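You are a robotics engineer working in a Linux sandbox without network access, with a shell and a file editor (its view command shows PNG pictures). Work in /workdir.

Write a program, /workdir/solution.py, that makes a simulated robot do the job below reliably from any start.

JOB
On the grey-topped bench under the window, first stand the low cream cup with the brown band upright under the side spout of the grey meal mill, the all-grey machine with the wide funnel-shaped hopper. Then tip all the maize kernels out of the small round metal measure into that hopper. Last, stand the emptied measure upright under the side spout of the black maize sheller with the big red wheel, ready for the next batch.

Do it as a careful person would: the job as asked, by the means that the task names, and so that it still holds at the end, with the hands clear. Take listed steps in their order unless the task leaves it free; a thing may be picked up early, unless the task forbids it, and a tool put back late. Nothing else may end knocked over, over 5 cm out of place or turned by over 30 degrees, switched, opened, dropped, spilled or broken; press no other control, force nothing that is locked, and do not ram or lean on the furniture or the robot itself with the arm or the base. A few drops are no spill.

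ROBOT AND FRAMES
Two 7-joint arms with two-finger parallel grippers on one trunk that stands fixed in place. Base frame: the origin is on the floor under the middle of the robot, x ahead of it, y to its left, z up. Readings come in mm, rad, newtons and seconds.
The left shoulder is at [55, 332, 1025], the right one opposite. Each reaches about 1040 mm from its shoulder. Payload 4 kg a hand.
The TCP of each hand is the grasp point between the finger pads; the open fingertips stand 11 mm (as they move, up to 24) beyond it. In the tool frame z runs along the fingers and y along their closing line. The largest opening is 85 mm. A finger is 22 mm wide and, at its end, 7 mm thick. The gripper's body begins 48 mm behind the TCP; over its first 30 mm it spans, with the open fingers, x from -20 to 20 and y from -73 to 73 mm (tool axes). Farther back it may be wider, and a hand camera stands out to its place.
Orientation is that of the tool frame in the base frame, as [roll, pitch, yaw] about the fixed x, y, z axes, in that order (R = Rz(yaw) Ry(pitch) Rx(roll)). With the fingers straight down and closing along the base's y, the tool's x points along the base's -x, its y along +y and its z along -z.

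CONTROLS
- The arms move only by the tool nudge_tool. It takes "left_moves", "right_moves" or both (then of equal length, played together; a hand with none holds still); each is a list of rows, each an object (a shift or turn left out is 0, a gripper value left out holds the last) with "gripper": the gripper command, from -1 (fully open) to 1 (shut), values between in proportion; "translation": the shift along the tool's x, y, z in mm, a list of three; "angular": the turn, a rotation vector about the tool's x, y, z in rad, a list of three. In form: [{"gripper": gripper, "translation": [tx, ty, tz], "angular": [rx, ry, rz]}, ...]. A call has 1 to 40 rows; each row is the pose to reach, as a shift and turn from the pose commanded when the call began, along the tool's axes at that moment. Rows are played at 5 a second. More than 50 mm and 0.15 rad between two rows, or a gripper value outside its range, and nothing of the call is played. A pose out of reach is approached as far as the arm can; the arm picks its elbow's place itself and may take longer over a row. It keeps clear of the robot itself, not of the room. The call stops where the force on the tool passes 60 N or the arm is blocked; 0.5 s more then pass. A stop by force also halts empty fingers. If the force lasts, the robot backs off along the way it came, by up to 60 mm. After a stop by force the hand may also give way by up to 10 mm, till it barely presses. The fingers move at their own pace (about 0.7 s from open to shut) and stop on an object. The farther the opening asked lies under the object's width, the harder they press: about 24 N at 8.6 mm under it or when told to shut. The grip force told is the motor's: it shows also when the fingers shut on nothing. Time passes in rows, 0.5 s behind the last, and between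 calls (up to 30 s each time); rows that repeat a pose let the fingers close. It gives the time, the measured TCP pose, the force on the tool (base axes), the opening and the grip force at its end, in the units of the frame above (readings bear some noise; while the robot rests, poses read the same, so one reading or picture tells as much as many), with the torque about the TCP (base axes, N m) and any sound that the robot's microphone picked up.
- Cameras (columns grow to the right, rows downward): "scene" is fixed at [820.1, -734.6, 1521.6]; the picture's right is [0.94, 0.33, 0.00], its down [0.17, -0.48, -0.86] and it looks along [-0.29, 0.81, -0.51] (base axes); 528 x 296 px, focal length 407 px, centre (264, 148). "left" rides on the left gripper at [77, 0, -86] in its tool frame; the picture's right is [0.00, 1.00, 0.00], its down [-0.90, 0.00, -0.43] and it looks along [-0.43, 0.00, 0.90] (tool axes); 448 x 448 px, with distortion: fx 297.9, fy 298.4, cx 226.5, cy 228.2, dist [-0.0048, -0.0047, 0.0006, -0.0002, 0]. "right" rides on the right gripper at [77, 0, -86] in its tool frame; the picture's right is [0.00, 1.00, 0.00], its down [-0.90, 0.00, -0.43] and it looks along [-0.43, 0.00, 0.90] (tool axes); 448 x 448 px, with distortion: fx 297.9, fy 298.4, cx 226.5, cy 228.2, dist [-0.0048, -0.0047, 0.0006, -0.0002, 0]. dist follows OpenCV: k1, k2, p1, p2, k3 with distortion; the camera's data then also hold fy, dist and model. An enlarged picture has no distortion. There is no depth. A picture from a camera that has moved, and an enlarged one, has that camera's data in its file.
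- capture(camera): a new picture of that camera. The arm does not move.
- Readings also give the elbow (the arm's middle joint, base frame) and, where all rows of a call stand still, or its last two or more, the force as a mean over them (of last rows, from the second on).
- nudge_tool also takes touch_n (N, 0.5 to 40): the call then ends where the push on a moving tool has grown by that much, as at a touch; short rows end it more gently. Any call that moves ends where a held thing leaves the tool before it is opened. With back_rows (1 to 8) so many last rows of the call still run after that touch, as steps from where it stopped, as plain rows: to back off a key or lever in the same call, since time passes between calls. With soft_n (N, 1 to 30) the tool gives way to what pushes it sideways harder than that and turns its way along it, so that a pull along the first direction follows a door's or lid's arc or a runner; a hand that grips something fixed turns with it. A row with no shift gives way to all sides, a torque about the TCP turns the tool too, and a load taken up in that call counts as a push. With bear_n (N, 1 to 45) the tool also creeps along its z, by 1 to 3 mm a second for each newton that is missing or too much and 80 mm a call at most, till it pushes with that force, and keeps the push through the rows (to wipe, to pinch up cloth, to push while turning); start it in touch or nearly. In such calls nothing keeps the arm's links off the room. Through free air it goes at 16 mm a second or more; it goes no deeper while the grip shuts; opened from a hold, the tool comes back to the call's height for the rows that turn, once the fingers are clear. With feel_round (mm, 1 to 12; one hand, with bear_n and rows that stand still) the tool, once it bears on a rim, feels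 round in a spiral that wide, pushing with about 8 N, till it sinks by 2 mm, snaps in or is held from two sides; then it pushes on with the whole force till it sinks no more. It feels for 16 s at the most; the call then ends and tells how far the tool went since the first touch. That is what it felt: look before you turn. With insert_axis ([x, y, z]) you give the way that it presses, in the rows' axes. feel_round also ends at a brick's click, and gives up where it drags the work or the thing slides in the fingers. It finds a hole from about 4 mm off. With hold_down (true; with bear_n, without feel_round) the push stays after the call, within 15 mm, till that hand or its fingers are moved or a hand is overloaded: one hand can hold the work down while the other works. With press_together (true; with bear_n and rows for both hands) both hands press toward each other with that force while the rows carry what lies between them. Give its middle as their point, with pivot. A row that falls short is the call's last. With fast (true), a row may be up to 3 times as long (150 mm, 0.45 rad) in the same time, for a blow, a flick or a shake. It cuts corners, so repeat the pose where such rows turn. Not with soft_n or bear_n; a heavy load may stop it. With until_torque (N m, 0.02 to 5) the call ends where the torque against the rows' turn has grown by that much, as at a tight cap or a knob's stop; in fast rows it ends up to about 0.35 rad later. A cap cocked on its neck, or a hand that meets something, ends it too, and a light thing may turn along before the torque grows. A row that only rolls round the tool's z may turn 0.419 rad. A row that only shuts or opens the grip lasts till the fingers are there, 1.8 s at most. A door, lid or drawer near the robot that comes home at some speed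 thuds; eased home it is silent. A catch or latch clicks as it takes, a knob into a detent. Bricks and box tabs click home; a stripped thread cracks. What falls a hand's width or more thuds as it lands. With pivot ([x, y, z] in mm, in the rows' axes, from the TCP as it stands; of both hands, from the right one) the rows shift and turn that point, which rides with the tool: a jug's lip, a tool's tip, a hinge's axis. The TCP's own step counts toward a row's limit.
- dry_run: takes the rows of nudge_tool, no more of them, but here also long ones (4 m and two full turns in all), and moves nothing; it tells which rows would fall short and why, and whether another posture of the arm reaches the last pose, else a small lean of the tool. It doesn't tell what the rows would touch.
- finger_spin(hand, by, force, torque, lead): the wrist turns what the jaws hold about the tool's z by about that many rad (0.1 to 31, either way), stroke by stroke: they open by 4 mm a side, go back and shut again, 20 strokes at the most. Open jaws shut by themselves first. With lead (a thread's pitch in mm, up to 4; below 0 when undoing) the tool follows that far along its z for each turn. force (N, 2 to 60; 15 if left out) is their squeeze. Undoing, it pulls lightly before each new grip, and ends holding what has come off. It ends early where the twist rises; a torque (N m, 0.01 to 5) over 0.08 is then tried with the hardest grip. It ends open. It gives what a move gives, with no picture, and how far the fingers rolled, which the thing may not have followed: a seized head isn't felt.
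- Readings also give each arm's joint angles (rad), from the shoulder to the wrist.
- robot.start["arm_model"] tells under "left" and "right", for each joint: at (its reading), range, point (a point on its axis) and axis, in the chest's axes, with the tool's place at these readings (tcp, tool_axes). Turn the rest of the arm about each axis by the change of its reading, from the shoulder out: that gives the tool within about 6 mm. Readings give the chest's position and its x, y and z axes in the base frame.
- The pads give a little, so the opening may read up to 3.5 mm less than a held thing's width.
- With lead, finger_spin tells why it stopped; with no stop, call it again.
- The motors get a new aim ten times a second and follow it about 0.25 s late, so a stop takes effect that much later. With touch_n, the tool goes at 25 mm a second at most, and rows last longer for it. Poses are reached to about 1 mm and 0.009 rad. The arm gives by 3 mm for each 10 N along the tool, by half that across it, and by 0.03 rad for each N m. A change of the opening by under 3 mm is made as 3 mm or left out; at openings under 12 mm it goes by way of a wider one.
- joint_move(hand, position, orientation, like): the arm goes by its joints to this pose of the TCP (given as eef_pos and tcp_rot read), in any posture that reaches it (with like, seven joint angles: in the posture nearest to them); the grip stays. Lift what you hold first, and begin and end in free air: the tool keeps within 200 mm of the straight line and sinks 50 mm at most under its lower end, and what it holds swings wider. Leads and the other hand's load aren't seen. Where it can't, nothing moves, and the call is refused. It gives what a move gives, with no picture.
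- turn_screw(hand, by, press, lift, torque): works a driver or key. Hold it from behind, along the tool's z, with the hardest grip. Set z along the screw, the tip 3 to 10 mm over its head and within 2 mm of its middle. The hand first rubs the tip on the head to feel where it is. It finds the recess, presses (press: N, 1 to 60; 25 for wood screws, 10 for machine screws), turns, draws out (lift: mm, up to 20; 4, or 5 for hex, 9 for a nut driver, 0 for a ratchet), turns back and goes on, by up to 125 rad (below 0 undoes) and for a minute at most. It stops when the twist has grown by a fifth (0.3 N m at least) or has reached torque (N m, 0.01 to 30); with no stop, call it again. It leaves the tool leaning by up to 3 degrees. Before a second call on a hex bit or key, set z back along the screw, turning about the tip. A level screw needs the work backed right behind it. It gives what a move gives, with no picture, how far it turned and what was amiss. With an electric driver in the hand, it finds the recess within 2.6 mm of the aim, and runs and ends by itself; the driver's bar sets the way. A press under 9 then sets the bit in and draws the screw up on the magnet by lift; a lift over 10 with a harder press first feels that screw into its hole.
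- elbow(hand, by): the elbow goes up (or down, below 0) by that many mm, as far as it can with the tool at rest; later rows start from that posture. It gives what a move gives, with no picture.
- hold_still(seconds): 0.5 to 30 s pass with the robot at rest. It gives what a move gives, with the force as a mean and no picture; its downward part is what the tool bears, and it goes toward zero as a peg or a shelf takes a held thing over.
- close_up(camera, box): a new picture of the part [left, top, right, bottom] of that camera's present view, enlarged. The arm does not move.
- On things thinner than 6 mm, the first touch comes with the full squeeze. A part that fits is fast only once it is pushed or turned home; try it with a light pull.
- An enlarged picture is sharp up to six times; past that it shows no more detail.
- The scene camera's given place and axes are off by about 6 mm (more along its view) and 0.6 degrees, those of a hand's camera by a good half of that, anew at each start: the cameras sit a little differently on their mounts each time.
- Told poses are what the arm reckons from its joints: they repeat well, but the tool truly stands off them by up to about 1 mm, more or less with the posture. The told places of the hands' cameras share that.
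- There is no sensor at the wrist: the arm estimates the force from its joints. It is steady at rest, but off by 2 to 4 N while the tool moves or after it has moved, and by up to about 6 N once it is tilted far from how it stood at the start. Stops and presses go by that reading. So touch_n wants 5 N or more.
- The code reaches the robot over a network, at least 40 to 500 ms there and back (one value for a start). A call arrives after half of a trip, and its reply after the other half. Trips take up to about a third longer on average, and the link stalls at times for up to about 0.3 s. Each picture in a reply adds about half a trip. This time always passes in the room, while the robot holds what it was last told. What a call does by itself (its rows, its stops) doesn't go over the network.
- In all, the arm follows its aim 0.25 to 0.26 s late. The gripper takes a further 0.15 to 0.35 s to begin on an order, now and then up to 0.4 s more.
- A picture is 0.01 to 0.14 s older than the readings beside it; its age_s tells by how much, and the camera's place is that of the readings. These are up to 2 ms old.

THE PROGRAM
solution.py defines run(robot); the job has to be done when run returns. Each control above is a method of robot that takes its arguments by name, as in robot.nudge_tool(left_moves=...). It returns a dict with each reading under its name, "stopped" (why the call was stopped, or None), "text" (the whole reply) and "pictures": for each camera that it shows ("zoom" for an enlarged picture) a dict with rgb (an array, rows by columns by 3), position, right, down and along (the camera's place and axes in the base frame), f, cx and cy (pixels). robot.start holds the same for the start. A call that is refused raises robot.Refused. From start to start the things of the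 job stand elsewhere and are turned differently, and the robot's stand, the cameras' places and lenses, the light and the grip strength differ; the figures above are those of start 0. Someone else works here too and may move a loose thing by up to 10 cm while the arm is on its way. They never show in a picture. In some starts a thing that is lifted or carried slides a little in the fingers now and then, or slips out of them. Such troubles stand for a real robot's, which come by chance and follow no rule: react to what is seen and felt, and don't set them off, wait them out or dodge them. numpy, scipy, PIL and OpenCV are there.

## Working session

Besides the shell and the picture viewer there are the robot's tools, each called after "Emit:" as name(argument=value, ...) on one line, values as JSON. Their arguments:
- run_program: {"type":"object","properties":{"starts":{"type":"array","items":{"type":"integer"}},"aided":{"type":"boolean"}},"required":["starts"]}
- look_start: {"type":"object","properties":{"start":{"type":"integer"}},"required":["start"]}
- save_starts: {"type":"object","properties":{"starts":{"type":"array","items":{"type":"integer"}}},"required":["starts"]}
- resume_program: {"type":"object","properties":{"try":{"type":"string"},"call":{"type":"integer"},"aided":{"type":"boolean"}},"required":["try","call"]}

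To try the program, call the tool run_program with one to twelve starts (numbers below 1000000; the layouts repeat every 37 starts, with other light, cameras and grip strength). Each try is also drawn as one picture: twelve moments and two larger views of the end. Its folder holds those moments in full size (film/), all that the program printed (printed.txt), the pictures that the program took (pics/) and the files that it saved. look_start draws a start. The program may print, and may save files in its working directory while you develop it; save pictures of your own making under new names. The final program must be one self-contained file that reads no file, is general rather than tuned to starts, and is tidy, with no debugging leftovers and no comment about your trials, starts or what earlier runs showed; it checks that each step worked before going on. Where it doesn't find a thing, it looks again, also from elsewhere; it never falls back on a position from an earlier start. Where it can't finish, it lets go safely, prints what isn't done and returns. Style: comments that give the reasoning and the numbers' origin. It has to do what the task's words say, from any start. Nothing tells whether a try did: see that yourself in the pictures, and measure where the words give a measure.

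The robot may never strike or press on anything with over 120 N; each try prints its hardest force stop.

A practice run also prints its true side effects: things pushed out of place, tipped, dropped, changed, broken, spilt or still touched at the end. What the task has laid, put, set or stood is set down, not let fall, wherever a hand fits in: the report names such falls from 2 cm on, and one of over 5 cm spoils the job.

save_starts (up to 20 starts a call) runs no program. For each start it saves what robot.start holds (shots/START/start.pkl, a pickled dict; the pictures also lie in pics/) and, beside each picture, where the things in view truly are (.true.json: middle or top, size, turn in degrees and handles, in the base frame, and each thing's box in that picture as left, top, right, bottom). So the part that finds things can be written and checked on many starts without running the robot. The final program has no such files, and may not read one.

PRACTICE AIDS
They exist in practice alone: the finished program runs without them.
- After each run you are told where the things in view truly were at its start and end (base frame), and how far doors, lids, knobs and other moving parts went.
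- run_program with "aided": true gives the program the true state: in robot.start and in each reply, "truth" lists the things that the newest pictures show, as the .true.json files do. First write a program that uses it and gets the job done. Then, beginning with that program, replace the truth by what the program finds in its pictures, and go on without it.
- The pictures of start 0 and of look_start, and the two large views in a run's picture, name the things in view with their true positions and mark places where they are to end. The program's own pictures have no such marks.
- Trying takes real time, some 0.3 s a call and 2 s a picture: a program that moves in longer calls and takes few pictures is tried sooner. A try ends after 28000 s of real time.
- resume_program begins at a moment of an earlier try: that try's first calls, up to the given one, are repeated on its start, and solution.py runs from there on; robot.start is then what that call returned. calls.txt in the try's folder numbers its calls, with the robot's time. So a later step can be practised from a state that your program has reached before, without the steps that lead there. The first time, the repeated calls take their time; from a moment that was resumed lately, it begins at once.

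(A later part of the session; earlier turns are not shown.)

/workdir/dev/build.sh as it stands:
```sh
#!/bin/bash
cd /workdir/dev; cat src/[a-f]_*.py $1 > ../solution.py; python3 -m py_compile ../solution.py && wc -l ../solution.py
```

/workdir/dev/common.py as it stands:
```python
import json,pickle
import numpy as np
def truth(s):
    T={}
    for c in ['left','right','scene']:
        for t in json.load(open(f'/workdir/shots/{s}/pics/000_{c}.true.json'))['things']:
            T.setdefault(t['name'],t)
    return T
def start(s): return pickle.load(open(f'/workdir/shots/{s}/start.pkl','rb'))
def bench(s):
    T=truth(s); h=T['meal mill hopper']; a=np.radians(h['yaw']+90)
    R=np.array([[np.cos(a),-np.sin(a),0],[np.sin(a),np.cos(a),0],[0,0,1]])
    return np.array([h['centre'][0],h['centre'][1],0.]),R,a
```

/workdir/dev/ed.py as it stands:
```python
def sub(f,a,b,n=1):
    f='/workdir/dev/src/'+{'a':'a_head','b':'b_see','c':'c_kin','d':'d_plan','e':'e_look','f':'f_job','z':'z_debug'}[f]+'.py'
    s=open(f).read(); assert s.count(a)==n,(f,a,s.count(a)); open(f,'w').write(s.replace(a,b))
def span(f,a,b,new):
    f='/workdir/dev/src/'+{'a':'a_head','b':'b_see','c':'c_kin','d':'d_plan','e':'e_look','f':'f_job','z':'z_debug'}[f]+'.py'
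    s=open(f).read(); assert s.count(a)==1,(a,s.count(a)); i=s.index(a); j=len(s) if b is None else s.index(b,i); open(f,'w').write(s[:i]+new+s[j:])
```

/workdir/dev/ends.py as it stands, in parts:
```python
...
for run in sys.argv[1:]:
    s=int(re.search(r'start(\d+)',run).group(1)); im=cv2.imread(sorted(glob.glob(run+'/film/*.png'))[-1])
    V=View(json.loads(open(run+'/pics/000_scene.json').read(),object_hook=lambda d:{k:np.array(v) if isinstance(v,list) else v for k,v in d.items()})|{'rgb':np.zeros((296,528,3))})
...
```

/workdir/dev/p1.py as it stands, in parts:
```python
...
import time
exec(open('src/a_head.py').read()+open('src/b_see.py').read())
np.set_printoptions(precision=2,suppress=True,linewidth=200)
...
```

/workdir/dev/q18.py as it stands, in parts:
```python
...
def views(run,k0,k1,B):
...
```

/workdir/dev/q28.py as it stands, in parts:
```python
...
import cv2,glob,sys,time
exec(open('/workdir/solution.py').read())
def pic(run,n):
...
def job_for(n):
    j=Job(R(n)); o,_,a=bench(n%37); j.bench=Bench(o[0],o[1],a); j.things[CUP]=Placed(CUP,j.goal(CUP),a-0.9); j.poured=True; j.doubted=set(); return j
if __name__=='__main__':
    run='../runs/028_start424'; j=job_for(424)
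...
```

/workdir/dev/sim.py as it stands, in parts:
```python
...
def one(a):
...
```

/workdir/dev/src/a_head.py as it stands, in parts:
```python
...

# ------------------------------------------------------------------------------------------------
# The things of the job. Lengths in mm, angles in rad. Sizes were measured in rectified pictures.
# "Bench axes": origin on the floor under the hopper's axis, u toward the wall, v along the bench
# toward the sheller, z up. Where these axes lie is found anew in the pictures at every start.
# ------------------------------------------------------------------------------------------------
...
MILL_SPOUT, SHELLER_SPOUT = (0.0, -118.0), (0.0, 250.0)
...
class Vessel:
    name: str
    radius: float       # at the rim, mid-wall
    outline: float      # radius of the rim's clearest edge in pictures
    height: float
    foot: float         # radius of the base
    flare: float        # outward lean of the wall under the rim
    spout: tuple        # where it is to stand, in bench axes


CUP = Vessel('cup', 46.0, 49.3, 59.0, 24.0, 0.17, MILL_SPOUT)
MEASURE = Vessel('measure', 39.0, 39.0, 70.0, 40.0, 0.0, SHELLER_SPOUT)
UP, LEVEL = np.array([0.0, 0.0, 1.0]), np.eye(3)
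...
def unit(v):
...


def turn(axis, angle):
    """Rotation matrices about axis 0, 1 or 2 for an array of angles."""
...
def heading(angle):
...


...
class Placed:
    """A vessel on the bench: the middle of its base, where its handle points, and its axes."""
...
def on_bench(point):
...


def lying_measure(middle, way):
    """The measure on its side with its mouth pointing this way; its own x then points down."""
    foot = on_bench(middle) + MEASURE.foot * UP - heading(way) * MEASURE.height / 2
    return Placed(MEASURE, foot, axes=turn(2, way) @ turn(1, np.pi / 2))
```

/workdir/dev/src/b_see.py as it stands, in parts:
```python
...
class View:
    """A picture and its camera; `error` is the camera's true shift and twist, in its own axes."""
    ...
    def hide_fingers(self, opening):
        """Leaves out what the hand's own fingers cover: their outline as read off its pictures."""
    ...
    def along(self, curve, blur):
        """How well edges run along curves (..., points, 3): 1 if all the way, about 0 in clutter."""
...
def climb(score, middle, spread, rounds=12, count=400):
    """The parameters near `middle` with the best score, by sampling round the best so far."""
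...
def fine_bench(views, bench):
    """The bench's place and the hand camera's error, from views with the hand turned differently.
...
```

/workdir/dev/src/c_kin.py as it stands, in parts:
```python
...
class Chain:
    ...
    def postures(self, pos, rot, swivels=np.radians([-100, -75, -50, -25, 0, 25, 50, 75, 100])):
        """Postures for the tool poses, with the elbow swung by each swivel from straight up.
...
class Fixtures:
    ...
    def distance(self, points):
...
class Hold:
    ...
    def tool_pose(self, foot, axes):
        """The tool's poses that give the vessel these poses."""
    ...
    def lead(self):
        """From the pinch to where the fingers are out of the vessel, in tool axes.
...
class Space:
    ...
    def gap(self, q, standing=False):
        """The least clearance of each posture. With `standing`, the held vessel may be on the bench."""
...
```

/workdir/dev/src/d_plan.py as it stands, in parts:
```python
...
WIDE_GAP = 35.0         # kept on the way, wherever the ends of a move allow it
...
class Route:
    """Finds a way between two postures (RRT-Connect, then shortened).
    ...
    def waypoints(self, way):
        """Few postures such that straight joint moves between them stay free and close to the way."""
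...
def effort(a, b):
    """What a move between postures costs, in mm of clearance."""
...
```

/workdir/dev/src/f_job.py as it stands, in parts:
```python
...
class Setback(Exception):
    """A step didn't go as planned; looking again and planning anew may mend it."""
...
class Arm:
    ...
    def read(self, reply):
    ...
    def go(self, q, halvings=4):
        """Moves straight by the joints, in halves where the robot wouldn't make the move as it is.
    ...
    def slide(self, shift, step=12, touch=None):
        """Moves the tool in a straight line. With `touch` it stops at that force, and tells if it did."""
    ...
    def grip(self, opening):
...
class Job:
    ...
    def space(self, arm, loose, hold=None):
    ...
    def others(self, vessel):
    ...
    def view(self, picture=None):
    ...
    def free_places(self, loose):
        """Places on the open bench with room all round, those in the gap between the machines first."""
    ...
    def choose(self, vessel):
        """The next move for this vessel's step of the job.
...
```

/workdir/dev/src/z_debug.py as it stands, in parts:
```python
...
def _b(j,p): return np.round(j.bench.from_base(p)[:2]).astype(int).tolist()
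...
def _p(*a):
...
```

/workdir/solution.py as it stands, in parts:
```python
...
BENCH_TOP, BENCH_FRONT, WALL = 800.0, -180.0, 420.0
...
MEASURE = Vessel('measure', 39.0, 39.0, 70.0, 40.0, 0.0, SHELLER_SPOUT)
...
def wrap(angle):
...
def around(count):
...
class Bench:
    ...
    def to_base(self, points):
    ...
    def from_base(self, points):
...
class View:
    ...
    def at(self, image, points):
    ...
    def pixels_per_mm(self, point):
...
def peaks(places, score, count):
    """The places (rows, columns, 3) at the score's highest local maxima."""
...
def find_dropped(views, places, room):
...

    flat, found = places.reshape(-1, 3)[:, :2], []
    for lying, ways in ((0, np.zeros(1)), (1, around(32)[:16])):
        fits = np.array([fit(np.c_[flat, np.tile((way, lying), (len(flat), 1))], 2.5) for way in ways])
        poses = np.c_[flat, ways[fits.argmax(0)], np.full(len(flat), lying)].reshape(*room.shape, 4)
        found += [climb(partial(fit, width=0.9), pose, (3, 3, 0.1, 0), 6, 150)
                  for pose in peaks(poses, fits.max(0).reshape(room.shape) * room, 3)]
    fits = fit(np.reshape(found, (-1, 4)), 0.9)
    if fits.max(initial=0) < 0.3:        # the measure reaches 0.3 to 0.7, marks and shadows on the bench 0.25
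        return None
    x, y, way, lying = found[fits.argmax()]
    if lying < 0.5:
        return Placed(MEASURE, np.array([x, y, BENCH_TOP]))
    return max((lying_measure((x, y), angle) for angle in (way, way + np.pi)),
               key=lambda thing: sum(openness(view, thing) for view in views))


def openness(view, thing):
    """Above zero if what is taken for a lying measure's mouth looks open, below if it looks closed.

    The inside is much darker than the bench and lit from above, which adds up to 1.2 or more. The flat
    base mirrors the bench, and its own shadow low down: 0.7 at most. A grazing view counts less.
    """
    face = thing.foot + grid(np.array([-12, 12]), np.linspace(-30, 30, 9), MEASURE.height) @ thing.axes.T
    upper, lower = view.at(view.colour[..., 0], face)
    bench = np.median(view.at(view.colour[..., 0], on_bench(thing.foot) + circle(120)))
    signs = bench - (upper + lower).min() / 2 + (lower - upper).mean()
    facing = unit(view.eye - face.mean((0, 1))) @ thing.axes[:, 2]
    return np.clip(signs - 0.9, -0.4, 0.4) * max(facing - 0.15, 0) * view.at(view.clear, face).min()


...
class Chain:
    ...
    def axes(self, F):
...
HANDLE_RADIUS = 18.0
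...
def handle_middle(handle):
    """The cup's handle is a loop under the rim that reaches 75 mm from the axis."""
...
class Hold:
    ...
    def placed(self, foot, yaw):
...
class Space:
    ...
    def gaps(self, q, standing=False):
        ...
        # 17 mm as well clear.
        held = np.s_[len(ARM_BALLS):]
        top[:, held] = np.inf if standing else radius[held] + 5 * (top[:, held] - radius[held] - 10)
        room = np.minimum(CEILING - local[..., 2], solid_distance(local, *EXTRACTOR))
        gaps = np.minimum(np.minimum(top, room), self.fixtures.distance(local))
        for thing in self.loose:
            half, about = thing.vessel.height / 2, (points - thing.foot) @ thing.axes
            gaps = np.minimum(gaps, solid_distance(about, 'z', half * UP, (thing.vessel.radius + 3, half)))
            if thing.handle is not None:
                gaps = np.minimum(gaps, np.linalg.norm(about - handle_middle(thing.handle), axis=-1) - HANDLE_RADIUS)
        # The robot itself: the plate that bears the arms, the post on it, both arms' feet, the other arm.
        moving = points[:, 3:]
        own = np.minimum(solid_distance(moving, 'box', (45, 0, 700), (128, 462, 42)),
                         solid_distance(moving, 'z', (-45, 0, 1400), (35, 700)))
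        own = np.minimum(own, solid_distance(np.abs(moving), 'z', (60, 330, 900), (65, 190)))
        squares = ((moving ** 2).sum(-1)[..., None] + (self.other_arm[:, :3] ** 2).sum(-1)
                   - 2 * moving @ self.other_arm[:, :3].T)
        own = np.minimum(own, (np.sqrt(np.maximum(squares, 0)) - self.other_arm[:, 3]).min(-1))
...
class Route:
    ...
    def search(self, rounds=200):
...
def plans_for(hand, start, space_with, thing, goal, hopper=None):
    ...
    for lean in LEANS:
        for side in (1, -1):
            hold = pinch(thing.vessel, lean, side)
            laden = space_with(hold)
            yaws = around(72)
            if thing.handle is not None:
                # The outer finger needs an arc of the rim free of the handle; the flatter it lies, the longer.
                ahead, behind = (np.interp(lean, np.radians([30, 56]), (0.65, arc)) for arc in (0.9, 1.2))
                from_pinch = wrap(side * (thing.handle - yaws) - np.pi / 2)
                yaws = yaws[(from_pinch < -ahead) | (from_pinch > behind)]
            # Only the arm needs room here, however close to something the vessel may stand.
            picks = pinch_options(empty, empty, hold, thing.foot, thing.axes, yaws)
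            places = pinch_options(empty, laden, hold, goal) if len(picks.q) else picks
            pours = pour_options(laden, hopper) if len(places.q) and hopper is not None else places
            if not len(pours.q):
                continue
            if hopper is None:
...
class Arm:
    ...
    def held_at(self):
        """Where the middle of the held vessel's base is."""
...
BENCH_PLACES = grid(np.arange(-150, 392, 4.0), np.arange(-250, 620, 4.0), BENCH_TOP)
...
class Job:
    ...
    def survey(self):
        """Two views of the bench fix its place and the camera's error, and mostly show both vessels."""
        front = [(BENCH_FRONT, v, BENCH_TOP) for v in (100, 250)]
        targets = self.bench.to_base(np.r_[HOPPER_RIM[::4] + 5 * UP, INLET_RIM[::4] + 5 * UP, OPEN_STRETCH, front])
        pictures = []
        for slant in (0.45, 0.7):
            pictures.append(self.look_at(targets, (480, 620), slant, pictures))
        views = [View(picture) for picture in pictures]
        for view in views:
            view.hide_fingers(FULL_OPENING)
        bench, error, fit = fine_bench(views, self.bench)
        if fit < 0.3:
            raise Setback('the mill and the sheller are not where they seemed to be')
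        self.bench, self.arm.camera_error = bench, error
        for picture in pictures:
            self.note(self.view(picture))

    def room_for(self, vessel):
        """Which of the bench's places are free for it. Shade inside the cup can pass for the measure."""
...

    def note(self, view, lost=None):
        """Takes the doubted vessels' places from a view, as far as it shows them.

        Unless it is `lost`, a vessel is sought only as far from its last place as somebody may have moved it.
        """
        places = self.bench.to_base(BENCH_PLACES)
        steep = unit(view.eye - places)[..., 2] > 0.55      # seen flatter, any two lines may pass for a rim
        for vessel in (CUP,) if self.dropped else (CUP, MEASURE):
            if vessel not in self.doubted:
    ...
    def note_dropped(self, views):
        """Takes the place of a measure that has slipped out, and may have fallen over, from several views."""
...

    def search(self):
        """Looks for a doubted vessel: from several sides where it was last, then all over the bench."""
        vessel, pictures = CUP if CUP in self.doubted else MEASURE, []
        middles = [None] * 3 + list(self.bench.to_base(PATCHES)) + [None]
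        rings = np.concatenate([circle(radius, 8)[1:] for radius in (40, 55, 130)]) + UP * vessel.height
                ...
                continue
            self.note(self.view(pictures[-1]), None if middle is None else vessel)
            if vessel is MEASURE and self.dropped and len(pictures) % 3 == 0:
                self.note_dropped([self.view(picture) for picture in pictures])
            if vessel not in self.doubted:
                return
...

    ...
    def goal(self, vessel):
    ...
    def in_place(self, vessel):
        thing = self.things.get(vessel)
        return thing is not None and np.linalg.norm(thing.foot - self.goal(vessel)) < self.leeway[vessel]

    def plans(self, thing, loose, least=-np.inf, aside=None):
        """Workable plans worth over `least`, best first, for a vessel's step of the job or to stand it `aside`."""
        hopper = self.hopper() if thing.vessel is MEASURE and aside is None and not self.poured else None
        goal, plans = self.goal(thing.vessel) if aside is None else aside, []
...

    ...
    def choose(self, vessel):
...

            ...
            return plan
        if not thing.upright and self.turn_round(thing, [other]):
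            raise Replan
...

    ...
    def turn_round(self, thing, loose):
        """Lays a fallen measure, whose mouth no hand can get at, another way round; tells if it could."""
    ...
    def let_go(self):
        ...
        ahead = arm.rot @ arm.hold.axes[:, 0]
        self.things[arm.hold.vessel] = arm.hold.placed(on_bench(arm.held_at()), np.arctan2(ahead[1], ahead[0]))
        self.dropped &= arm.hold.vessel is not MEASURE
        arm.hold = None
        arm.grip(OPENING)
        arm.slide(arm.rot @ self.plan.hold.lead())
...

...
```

View /workdir/dev/m.png

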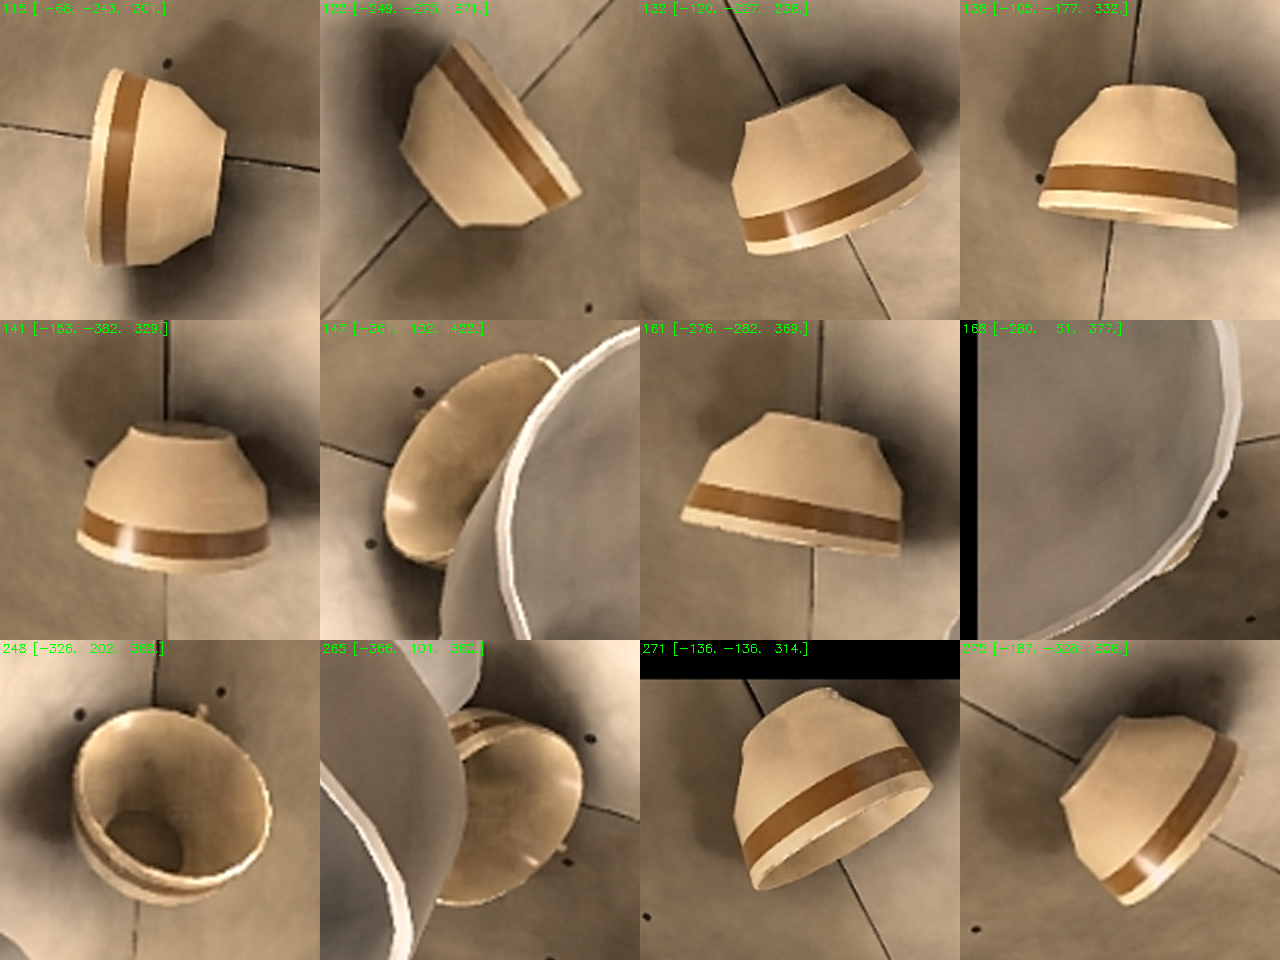

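```bash
cd /workdir/dev; cat > q39.py <<'E'
from q28 import *
np.set_printoptions(precision=2,suppress=True)
run='../runs/033_start468'; j=job_for(468); j.use=None; j.arm=j.arms['right']
V=[View(pic(run,n)) for n in (81,90)]
for v in V: v.hide_fingers(85)
j.bench,j.arm.camera_error,fit=fine_bench(V,j.bench); j.arm.opening=85; print(j.bench,fit)
V=[j.view(pic(run,n)) for n in (115,122,132,136,141,161,271,275,280,290)]
def arcs(eye,foot,axis,rings):
    sight=eye-foot; side=unit(np.cross(axis,sight)); fr=np.stack([np.cross(side,axis),side,axis],1)
    r,z=rings[...,0],rings[...,1]
    pts=heading(np.linspace(-1.1,1.1,13))*r[...,None,None]+z[...,None,None]*UP
    return foot[:,None,None]+pts@fr[:,None]
def ax(t): return heading(t[:,3])*np.sin(t[:,4:5])+UP*np.cos(t[:,4:5])
def score(t,blur):
    n=len(t); rings=np.stack([np.c_[np.full(n,49.3),np.full(n,59)],np.c_[49.3-.17*(59-t[:,5]),t[:,5]],np.c_[49.3-.17*(59-t[:,6]),t[:,6]],np.c_[t[:,7],np.zeros(n)]],1)
    return sum(v.along(arcs(v.eye,t[:,:3],ax(t),rings),blur) for v in V)/len(V)
t=np.array([860,-60,820,1.9,.96,52,40,26.])
for blur,sp in ((3,[8,8,6,.2,.15,1,1,1]),(1.5,[3,3,3,.05,.05,2,2,2]),(.7,[1,1,1,.02,.02,1,1,1])): t=climb(lambda t:score(t,blur).mean(1),t,sp,20); print(t,score(t[None],blur),np.degrees(t[3:5]))
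# handle from the true middle
a=ax(t[None])[0]; d=np.array([854,-43,831])-t[:3]-a*29.5; R=turn(2,t[3])@turn(1,t[4]); print(d@R,np.degrees(np.arctan2(*(d@R)[1::-1])))
E
python3 q39.py
```

```text
Bench(x=np.float64(648.8862918641966), y=np.float64(-49.88757388975037), yaw=np.float64(0.0012194779838288357)) 0.73716766
[849.64 -72.15 817.34   1.78   0.99  58.14  41.48  22.12] [[0.38 0.39 0.25 0.42]] [101.81  56.95]
[848.48 -73.79 820.73   1.76   1.01  52.92  40.23  22.67] [[0.48 0.52 0.5  0.62]] [101.06  58.05]
[848.46 -73.1  820.71   1.77   1.    52.42  40.06  23.95] [[0.59 0.68 0.68 0.72]] [101.25  57.57]
[  6.57 -11.31   0.02] -59.857076872684125
```

```bash
cd /workdir/dev; cp -r src src_bak6; cat > e41.py <<'E'
from ed import sub,span
sub('a','''    spout: tuple        # where''','''    tilt: float         # of its axis when it has fallen over: the cup then rests on the cone under its belly
    spout: tuple        # where''')
sub('a','24.0, 0.17, MILL_SPOUT','24.0, 0.17, 1.0, MILL_SPOUT')
sub('a','40.0, 0.0, SHELLER_SPOUT','40.0, 0.0, np.pi / 2, SHELLER_SPOUT')
span('a','def lying_measure(middle, way):','\n\n# ------------------------------------------------------------------------------------------------\n# Seeing','''def fallen(vessel, middle, way):
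    """The vessel on its side with its mouth pointing this way; its own x then points to its lowest side.

    The cup rolls until its handle touches the bench, a radian to the left or right of that side.
    """
    foot = on_bench(middle) + np.sin(vessel.tilt) * (vessel.foot * UP - heading(way) * vessel.height / 2)
    return Placed(vessel, foot, 0.0 if vessel is CUP else None, turn(2, way) @ turn(1, vessel.tilt))
''') if 0 else None
s=open('src/a_head.py').read(); print(repr(s[-520:]))
E
python3 e41.py; head -c 400 src/b_see.py; grep -n "lying_measure\|dropped" src/[a-f]*.py sim.py | cut -c1-170
```

```text
'ndarray\n    handle: float = None\n    axes: np.ndarray = field(default_factory=LEVEL.copy)\n\n    @property\n    def upright(self):\n        return self.axes[2, 2] > 0.9\n\n\ndef on_bench(point):\n    return np.array([*point[:2], BENCH_TOP])\n\n\ndef lying_measure(middle, way):\n    """The measure on its side with its mouth pointing this way; its own x then points down."""\n    foot = on_bench(middle) + MEASURE.foot * UP - heading(way) * MEASURE.height / 2\n    return Placed(MEASURE, foot, axes=turn(2, way) @ turn(1, np.pi / 2))\n'


# ------------------------------------------------------------------------------------------------
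# Seeing. There is no depth, but the heights of all rims are known, so a rim is found by laying its
# circle over the picture and asking how well the picture's edges run along it.
# ------------------------------------------------------------------------------------------------
def sample(image, pisrc/a_head.py:140:def lying_measure(middle, way):
src/b_see.py:237:def find_dropped(views, places, room):
src/b_see.py:264:    return max((lying_measure((x, y), angle) for angle in (way, way + np.pi)),
src/f_job.py:109:        self.dropped = False            # the measure has slipped out and not been set down since
src/f_job.py:227:        for vessel in (CUP,) if self.dropped else (CUP, MEASURE):
src/f_job.py:254:    def note_dropped(self, views):
src/f_job.py:258:        thing = find_dropped(views, self.bench.to_base(BENCH_PLACES[::2, ::2]), room[::2, ::2])
src/f_job.py:279:            if vessel is MEASURE and self.dropped and len(pictures) % 3 == 0:
src/f_job.py:280:                self.note_dropped([self.view(picture) for picture in pictures])
src/f_job.py:283:        self.dropped = False    # the next round trusts single views again, which see into more corners
src/f_job.py:391:                result = lying_measure(place, way)
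src/f_job.py:518:        self.dropped &= arm.hold.vessel is not MEASURE
src/f_job.py:547:            self.dropped |= arm.hold.vessel is MEASURE
sim.py:54:    ns.update(find_dropped=lambda v,p,r:ns["Placed"](ns["MEASURE"],f.foot["measure"].copy()),find_vessel=find_vessel,rough_bench=lambda v:(f.B,3),fine_bench=lam
```

```bash
cd /workdir/dev; cat > e42.py <<'E'
from ed import sub,span
span('a','def lying_measure(middle, way):',None,'''def fallen(vessel, middle, way):
    """The vessel on its side with its mouth pointing this way; its own x then points to its lowest side."""
    foot = on_bench(middle) + np.sin(vessel.tilt) * (vessel.foot * UP - heading(way) * vessel.height / 2)
    return Placed(vessel, foot, axes=turn(2, way) @ turn(1, vessel.tilt))
''')
sub('a','''        return self.axes[2, 2] > 0.9
''','''        return self.axes[2, 2] > 0.9

    @property
    def handles(self):
        """The ways that its handle may point. A fallen cup rolls, either way, until that touches the bench."""
        if self.vessel is CUP and not self.upright:
            return [-1.05, 1.05]
        return [] if self.handle is None else [self.handle]
''')
span('b','def find_dropped(views, places, room):','def openness(','''def cup_outline(eye, poses):
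    """The same for the cup: the near and the far half of its rim, and the near side of its band's two edges.

    Those that face away are moved into the eye itself, where they count as out of view.
    """
    tilt = CUP.tilt * (poses[:, 3:] > 0.5)
    axis = heading(poses[:, 2]) * np.sin(tilt) + UP * np.cos(tilt)
    rim = np.c_[poses[:, :2], BENCH_TOP + CUP.foot * np.sin(tilt)] + (axis + UP * np.cos(tilt)) * CUP.height / 2
    side = np.cross(axis, eye - rim)
    frame = np.stack([np.cross(unit(side), axis), unit(side), axis], 1)
    run, depths = np.linspace(-1, 1, 9), np.array([0, 0, 6.5, 19])[:, None, None]
    angles = np.array([run * np.pi / 2, np.pi + run * np.pi / 2, run, run])
    edges = rim[:, None, None] + ((CUP.outline - CUP.flare * depths) * heading(angles) - depths * UP) @ frame[:, None]
    over, off = ((eye - rim) * axis).sum(1), np.linalg.norm(side, axis=1)
    band_shows = off * np.cos(0.8) > CUP.outline + CUP.flare * over
    shows = np.stack([(over > 0) | band_shows, over > 0, band_shows, band_shows], 1)
    return np.where(shows[..., None, None], edges, eye)


def find_dropped(views, vessel, places, room):
    """The vessel, standing or lying, at one of the places that have `room` for it; or None.

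    This takes several views. In a single one, clutter fits as well as grey metal on the grey bench, and
    the mouth of a lying vessel may look just like the rim of a standing one.
    """
    # Three views show nearly three whole outlines of the measure, but only half as much of the cup's edges.
    # The measure's outline is the same from both ends.
    outline_of, enough, ways = (cup_outline, 1.4, 32) if vessel is CUP else (measure_outline, 2.5, 16)

    def fit(poses, width):
        total = shown = 0
        for view in views:
            outline = outline_of(view.eye, poses)
            blur = np.clip(width * view.pixels_per_mm(places.mean((0, 1))), 0.7, 4)
            total += view.along(outline, blur).mean(1)
            shown += view.at(view.clear, outline[:, :, 4]).mean(1)
        return total / np.maximum(shown, enough)

    flat, found = places.reshape(-1, 3)[:, :2], []
    for lying, tried in ((0, np.zeros(1)), (1, around(32)[:ways])):
        fits = np.array([fit(np.c_[flat, np.tile((way, lying), (len(flat), 1))], 2.5) for way in tried])
        poses = np.c_[flat, tried[fits.argmax(0)], np.full(len(flat), lying)].reshape(*room.shape, 4)
        found += [climb(partial(fit, width=0.9), pose, (3, 3, 0.1, 0), 6, 150)
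                  for pose in peaks(poses, fits.max(0).reshape(room.shape) * room, 3)]
    fits = fit(np.reshape(found, (-1, 4)), 0.9)
    if fits.max(initial=0) < 0.3:        # the measure reaches 0.3 to 0.7, marks and shadows on the bench 0.25
        return None
    x, y, way, lying = found[fits.argmax()]
    if lying < 0.5:
        return Placed(vessel, np.array([x, y, BENCH_TOP]))
    if vessel is CUP:
        return fallen(CUP, (x, y), way)
    return max((fallen(MEASURE, (x, y), angle) for angle in (way, way + np.pi)),
               key=lambda thing: sum(openness(view, thing) for view in views))


''')
sub('c','''            if thing.handle is not None:
                gaps = np.minimum(gaps, np.linalg.norm(about - handle_middle(thing.handle), axis=-1) - HANDLE_RADIUS)''','''            for handle in thing.handles:
                gaps = np.minimum(gaps, np.linalg.norm(about - handle_middle(handle), axis=-1) - HANDLE_RADIUS)''')
sub('d','''            if thing.handle is not None:
                # The outer''','''            for handle in thing.handles:
                # The outer''')
sub('d','wrap(side * (thing.handle - yaws)','wrap(side * (handle - yaws)')
sub('f','lying_measure(place, way)','fallen(MEASURE, place, way)')
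sub('f','''        self.dropped = False            # the measure has slipped out and not been set down since
        self.spilt = False              # it fell over before it was empty
''','''        self.dropped = set()            # the vessels that have slipped out and not been set down since
        self.trusting = False           # the next search takes even their places from single views
        self.spilt = False              # the measure fell over before it was empty
''')
sub('f','''            self.note(self.view(picture))
''','''            self.note(self.view(picture), self.dropped)
''')
sub('f','''    def note(self, view, lost=None):
        """Takes the doubted vessels' places from a view, as far as it shows them.
''','''    def note(self, view, unsure, lost=None):
        """Takes the doubted vessels' places from a view, but not those of which one view is too `unsure`.
''')
sub('f','''        for vessel in (CUP,) if self.dropped else (CUP, MEASURE):
            if vessel not in self.doubted:
''','''        for vessel in (CUP, MEASURE):
            if vessel not in self.doubted - unsure:
''')
span('f','    def note_dropped(self, views):','    def search(self):','''    def note_dropped(self, vessel, views, unsure):
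        """Takes the place of a vessel that has slipped out, and may have fallen over, from several views."""
        # Along the bench's front, its edge and the cranks make too many lines.
        room = self.room_for(vessel) & (BENCH_PLACES[..., 0] > BENCH_FRONT + 75)
        thing = find_dropped(views, vessel, self.bench.to_base(BENCH_PLACES[::2, ::2]), room[::2, ::2])
        if thing is None:
            return
        self.things[vessel] = thing
        if vessel is CUP and thing.upright:     # then single views will do, and they also show its handle
            unsure.remove(CUP)
            for view in views:
                self.note(view, unsure)
        else:
            self.doubted.remove(vessel)
            self.spilt |= vessel is MEASURE and not (thing.upright or self.poured)

''')
sub('f','''        middles = [None] * 3 +''','''        unsure, self.trusting = set() if self.trusting else set(self.dropped), False
        middles = [None] * 3 +''')
sub('f','''            self.note(self.view(pictures[-1]), None if middle is None else vessel)
            if vessel is MEASURE and self.dropped and len(pictures) % 3 == 0:
                self.note_dropped([self.view(picture) for picture in pictures])
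''','''            self.note(self.view(pictures[-1]), unsure, None if middle is None else vessel)
            if vessel in unsure and len(pictures) % 3 == 0:
                self.note_dropped(vessel, [self.view(picture) for picture in pictures], unsure)
''')
sub('f','''        self.dropped = False    # the next round trusts single views again, which see into more corners
''','''        self.trusting = vessel in unsure    # single views see into more corners
''')
sub('f','''        return thing is not None and np.linalg.norm(thing.foot - self.goal(vessel)) < self.leeway[vessel]''',
'''        standing = thing is not None and thing.upright
        return standing and np.linalg.norm(thing.foot - self.goal(vessel)) < self.leeway[vessel]''')
sub('f','''        hopper = self.hopper() if thing.vessel is MEASURE and aside''','''        if aside is None and len(thing.handles) > 1:
            return      # a fallen cup is first stood in the open, where its handle can be seen
        hopper = self.hopper() if thing.vessel is MEASURE and aside''')
sub('f','if not thing.upright and self.turn_round(','if vessel is MEASURE and not thing.upright and self.turn_round(')
sub('f','''        self.things[arm.hold.vessel] = arm.hold.placed(on_bench(arm.held_at()), np.arctan2(ahead[1], ahead[0]))
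        self.dropped &= arm.hold.vessel is not MEASURE
        arm.hold = None
''','''        thing = arm.hold.placed(on_bench(arm.held_at()), np.arctan2(ahead[1], ahead[0]))
        self.things[thing.vessel], arm.hold = thing, None
        self.dropped.discard(thing.vessel)
        if thing.vessel is CUP and thing.handle is None:
            self.doubted.add(CUP)
''')
sub('f','self.dropped |= arm.hold.vessel is MEASURE','self.dropped.add(arm.hold.vessel)')
s=open('sim.py').read(); s=s.replace('find_dropped=lambda v,p,r:ns["Placed"](ns["MEASURE"],f.foot["measure"].copy())','find_dropped=lambda v,V,p,r:ns["Placed"](V,f.foot[V.name].copy())'); open('sim.py','w').write(s)
E
python3 e42.py && ./build.sh && cat > q40.py <<'E'
from q28 import *
import re
np.set_printoptions(precision=2,suppress=True)
src=open('/workdir/solution.py').read(); f=src[src.index('def find_dropped'):src.index('def openness')]
exec(f.replace("    if fits.max(initial=0)","    print('   ',fits,end=' ')\n    if fits.max(initial=0)"))
def setup(run,hand):
    n=int(re.search(r'start(\d+)',run).group(1)); j=job_for(n); j.arm=j.arms[hand]
    ns=[int(f.split('/')[-1].split('_')[0]) for f in sorted(glob.glob(run+f'/pics/*_{hand}.png'))][1:]
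    V=[View(pic(run,n)) for n in ns[:2]]
    for v in V: v.hide_fingers(85)
    j.bench,j.arm.camera_error,fit=fine_bench(V,j.bench); j.arm.opening=85; j.things={}
    return j,ns
def find(j,run,N,vessel=CUP):
    t0=time.time(); room=j.room_for(vessel)&(BENCH_PLACES[...,0]>BENCH_FRONT+75)
    t=find_dropped([j.view(pic(run,n)) for n in N],vessel,j.bench.to_base(BENCH_PLACES[::2,::2]),room[::2,::2])
    print(N,t and (j.bench.from_base(t.foot).round(),t.upright,round(np.degrees(np.arctan2(*t.axes[1::-1,2])))),'%.0fs'%(time.time()-t0))
if __name__=='__main__':
    run='../runs/033_start468'; j,ns=setup(run,'right'); N=[n for n in ns if n>=115]
    for k in range(0,36,3): find(j,run,N[k:k+3])
    find(j,run,N[:6]); find(j,run,N[:9])
E
python3 q40.py
```

```text
1787 ../solution.py
    [0.44 0.34 0.34 0.79 0.41 0.38] [115, 122, 132] (array([200., -23., 820.]), np.False_, 101) 3s
    [0.43 0.43 0.18 0.8  0.52 0.45] [136, 141, 147] (array([200., -23., 820.]), np.False_, 102) 3s
    [0.3  0.27 0.24 0.48 0.45 0.33] [155, 161, 168] (array([232.,  22., 820.]), np.False_, -162) 3s
    [0.41 0.3  0.35 0.86 0.39 0.39] [248, 257, 265] (array([202., -24., 820.]), np.False_, 103) 3s
    [0.36 0.27 0.2  0.45 0.39 0.79] [271, 275, 280] (array([199., -22., 820.]), np.False_, 102) 3s
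    [0.39 0.24 0.19 0.72 0.42 0.31] [290, 295, 303] (array([200., -23., 820.]), np.False_, 102) 3s
    [0.37 0.29 0.27 0.42 0.63 0.36] [365, 370, 377] (array([216., -19., 820.]), np.False_, 99) 3s
    [0.4  0.34 0.21 0.75 0.44 0.4 ] [384, 392, 399] (array([199., -23., 820.]), np.False_, 101) 3s
    [0.23 0.22 0.19 0.42 0.33 0.32] [406, 413, 418] (array([154., 233., 820.]), np.False_, 159) 3s
    [0.32 0.29 0.28 0.45 0.34 0.29] [425, 455, 458] (array([218., -19., 820.]), np.False_, 101) 3s
    [0.37 0.28 0.26 0.51 0.77 0.42] [465, 472, 476] (array([199., -23., 820.]), np.False_, 101) 3s
    [0.42 0.27 0.19 0.77 0.38 0.33] [480, 485, 491] (array([201., -23., 820.]), np.False_, 102) 3s
    [0.41 0.36 0.25 0.78 0.43 0.37] [115, 122, 132, 136, 141, 147] (array([200., -23., 820.]), np.False_, 101) 6s
    [0.34 0.3  0.23 0.78 0.4  0.46] [115, 122, 132, 136, 141, 147, 155, 161, 168] (array([200., -23., 820.]), np.False_, 101) 9s
```

```bash
cd /workdir/dev; cat > e43.py <<'E'
from ed import sub,span
sub('b','''    # Three views show nearly three whole outlines of the measure, but only half as much of the cup's edges.
    # The measure's outline is the same from both ends.
    outline_of, enough, ways = (cup_outline, 1.4, 32) if vessel is CUP else (measure_outline, 2.5, 16)
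''','''    # Three views show nearly three whole outlines of the measure, which are the same from both its ends. They
    # fit by 0.3 to 0.7, marks and shadows on the bench by 0.25. Half as much shows of the cup's edges; they
    # fit by 0.7 to 0.85, and by up to 0.5 in a wrong pose.
    outline_of, enough, ways, least = (cup_outline, 1.4, 32, 0.56) if vessel is CUP else (measure_outline, 2.5, 16, 0.3)
''')
sub('b','''    if fits.max(initial=0) < 0.3:        # the measure reaches 0.3 to 0.7, marks and shadows on the bench 0.25
''','''    if fits.max(initial=0) < least:
''')
E
python3 e43.py; ./build.sh; cat > q41.py <<'E'
from q28 import *
from multiprocessing import Pool
def one(n):
    rng=np.random.default_rng(n); j=job_for(n); j.poured=False; T=truth(n%37)
    m=np.array(T['maize measure']['centre'][:2]+[800.]); j.things[MEASURE]=Placed(MEASURE,m)
    while 1:
        p=np.array([rng.uniform(20,350),rng.uniform(-190,250),800])
        if j.fixtures.distance(p+(0,0,35))>58 and np.linalg.norm(j.bench.to_base(p)-m)>100: break
    way=rng.uniform(-np.pi,np.pi); j.things[CUP]=fallen(CUP,j.bench.to_base(p),way+j.bench.yaw); t=time.time(); r='NONE'
    for _ in range(3):
        try: pl=j.choose(CUP); r=f'{pl.hold.vessel.name} {pl.hand} lean {np.degrees(np.arccos(-pl.hold.axes[2,2])):.0f} v{pl.value:.0f} len{j.leniency}'; break
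        except Replan: pass
        except Setback: break
    return f'{n} B{j.bench.x:.0f},{j.bench.y:.0f} {p[:2].round()} {np.degrees(way):.0f}: {r} {time.time()-t:.0f}s'
if __name__=='__main__':
    for l in Pool(2).imap(one,[int(a) for a in sys.argv[1:]] or range(30)): print(l,flush=True)
E
timeout 570 python3 q41.py
```

```text
1788 ../solution.py
0 B650,150 [230. -71.] -165: cup left lean 11 v44 len0 6s
1 B650,150 [189. 228.] -128: cup left lean 36 v52 len0 13s
2 B650,-150 [ 289. -150.] 36: NONE 4s
3 B566,-354 [284.  66.] -146: cup right lean 49 v62 len0 4s
4 B566,-354 [331.  35.] 171: cup right lean 57 v64 len0 4s
5 B750,-50 [286. 165.] 6: NONE 4s
6 B566,-354 [198. -39.] -47: cup right lean 49 v62 len0 4s
7 B650,50 [226. 205.] 99: cup left lean 57 v52 len0 5s
8 B700,0 [128. 244.] -65: cup left lean 57 v52 len0 5s
9 B650,-50 [307. -64.] 37: NONE 4s
10 B650,-150 [335. -99.] 118: cup right lean 57 v52 len0 3s
11 B566,-354 [ 218. -177.] -127: cup right lean 49 v58 len0 7s
12 B650,50 [103. 227.] -112: cup left lean 49 v55 len0 13s
13 B495,495 [288. -75.] -152: cup left lean 49 v59 len0 6s
14 B495,-424 [294. -31.] 73: cup right lean 57 v59 len0 5s
15 B566,-354 [249. 169.] -56: cup right lean 49 v61 len0 4s
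16 B650,50 [207.  -0.] -146: cup right lean 22 v33 len0 9s
17 B650,-150 [ 299. -119.] 21: NONE 4s
18 B566,-354 [152. 126.] -79: cup right lean 49 v53 len0 4s
19 B566,-354 [ 110. -164.] -68: cup right lean 49 v55 len0 5s
20 B650,-150 [112.  13.] -136: NONE 20s
21 B650,-50 [278.  77.] 76: cup left lean 57 v49 len0 8s
22 B354,566 [ 141. -102.] -148: cup left lean 49 v54 len0 5s
23 B700,-200 [249.  92.] -134: cup right lean 57 v36 len0 3s
24 B650,-50 [129. -12.] 27: cup left lean 57 v46 len0 4s
25 B495,495 [  73. -190.] -102: cup left lean 49 v52 len0 5s
26 B650,-50 [182. -87.] -156: cup right lean 36 v46 len0 6s
27 B200,-700 [250. -52.] -136: cup right lean 22 v54 len0 6s
28 B424,495 [ 273. -176.] -162: cup left lean 49 v60 len0 7s
29 B700,-100 [191. -73.] -133: cup right lean 36 v38 len0 7s
```

```bash
cd /workdir/dev; cat > src/y_tip.py <<'E'

_pick=Job.pick; _laid=[]
def _pick2(self):
    _pick(self)
    if _laid or self.arm.hold.vessel is not CUP: return
    _laid.append(1); arm=self.arm; rng=np.random.default_rng(int(abs(self.bench.x*1000))%9973)
    places=[p for p in self.free_places(self.others(CUP)) if self.bench.from_base(p)[0]<260]; space=self.space(arm,self.others(CUP),arm.hold); tilt=1.1*(rng.random()<.8)
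    for _ in range(60):
        place=places[rng.integers(len(places))]; way=rng.uniform(0,6.283)
        axes=turn(2,way)@turn(1,tilt); ys=np.array([-1.3,-1.1,1.1,1.3])-arm.hold.handle if tilt else around(12)
        q,_i=arm.chain.postures(*arm.hold.tool_pose(place+UP*(42 if tilt else 18)-25*heading(way),axes@turn(2,ys)))
        q=q[space.gap(q)>15] if len(q) else q
        if not len(q): continue
        q=q[effort(arm.q,q).argmin()]
        r=Route(space,arm.q,q,WIDE_GAP,np.inf); r.up=None; w=r.search()
        if w is None: continue
        for x in r.waypoints(w): arm.go(x)
        _p('LAID at',_b(self,place),round(np.degrees(wrap(way-self.bench.yaw))),tilt)
        h,arm.hold=arm.hold,None
        arm.grip(60); arm.slide(arm.rot@h.lead()*1.5); arm.slide(UP*60,step=30); arm.grip(0); arm.hold=h
        raise Setback('laid down')
Job.pick=_pick2
E
cat src/z_debug.py src/y_tip.py > src/tmp_hook.py; ./build.sh src/tmp_hook.py
```

```text
1858 ../solution.py
```

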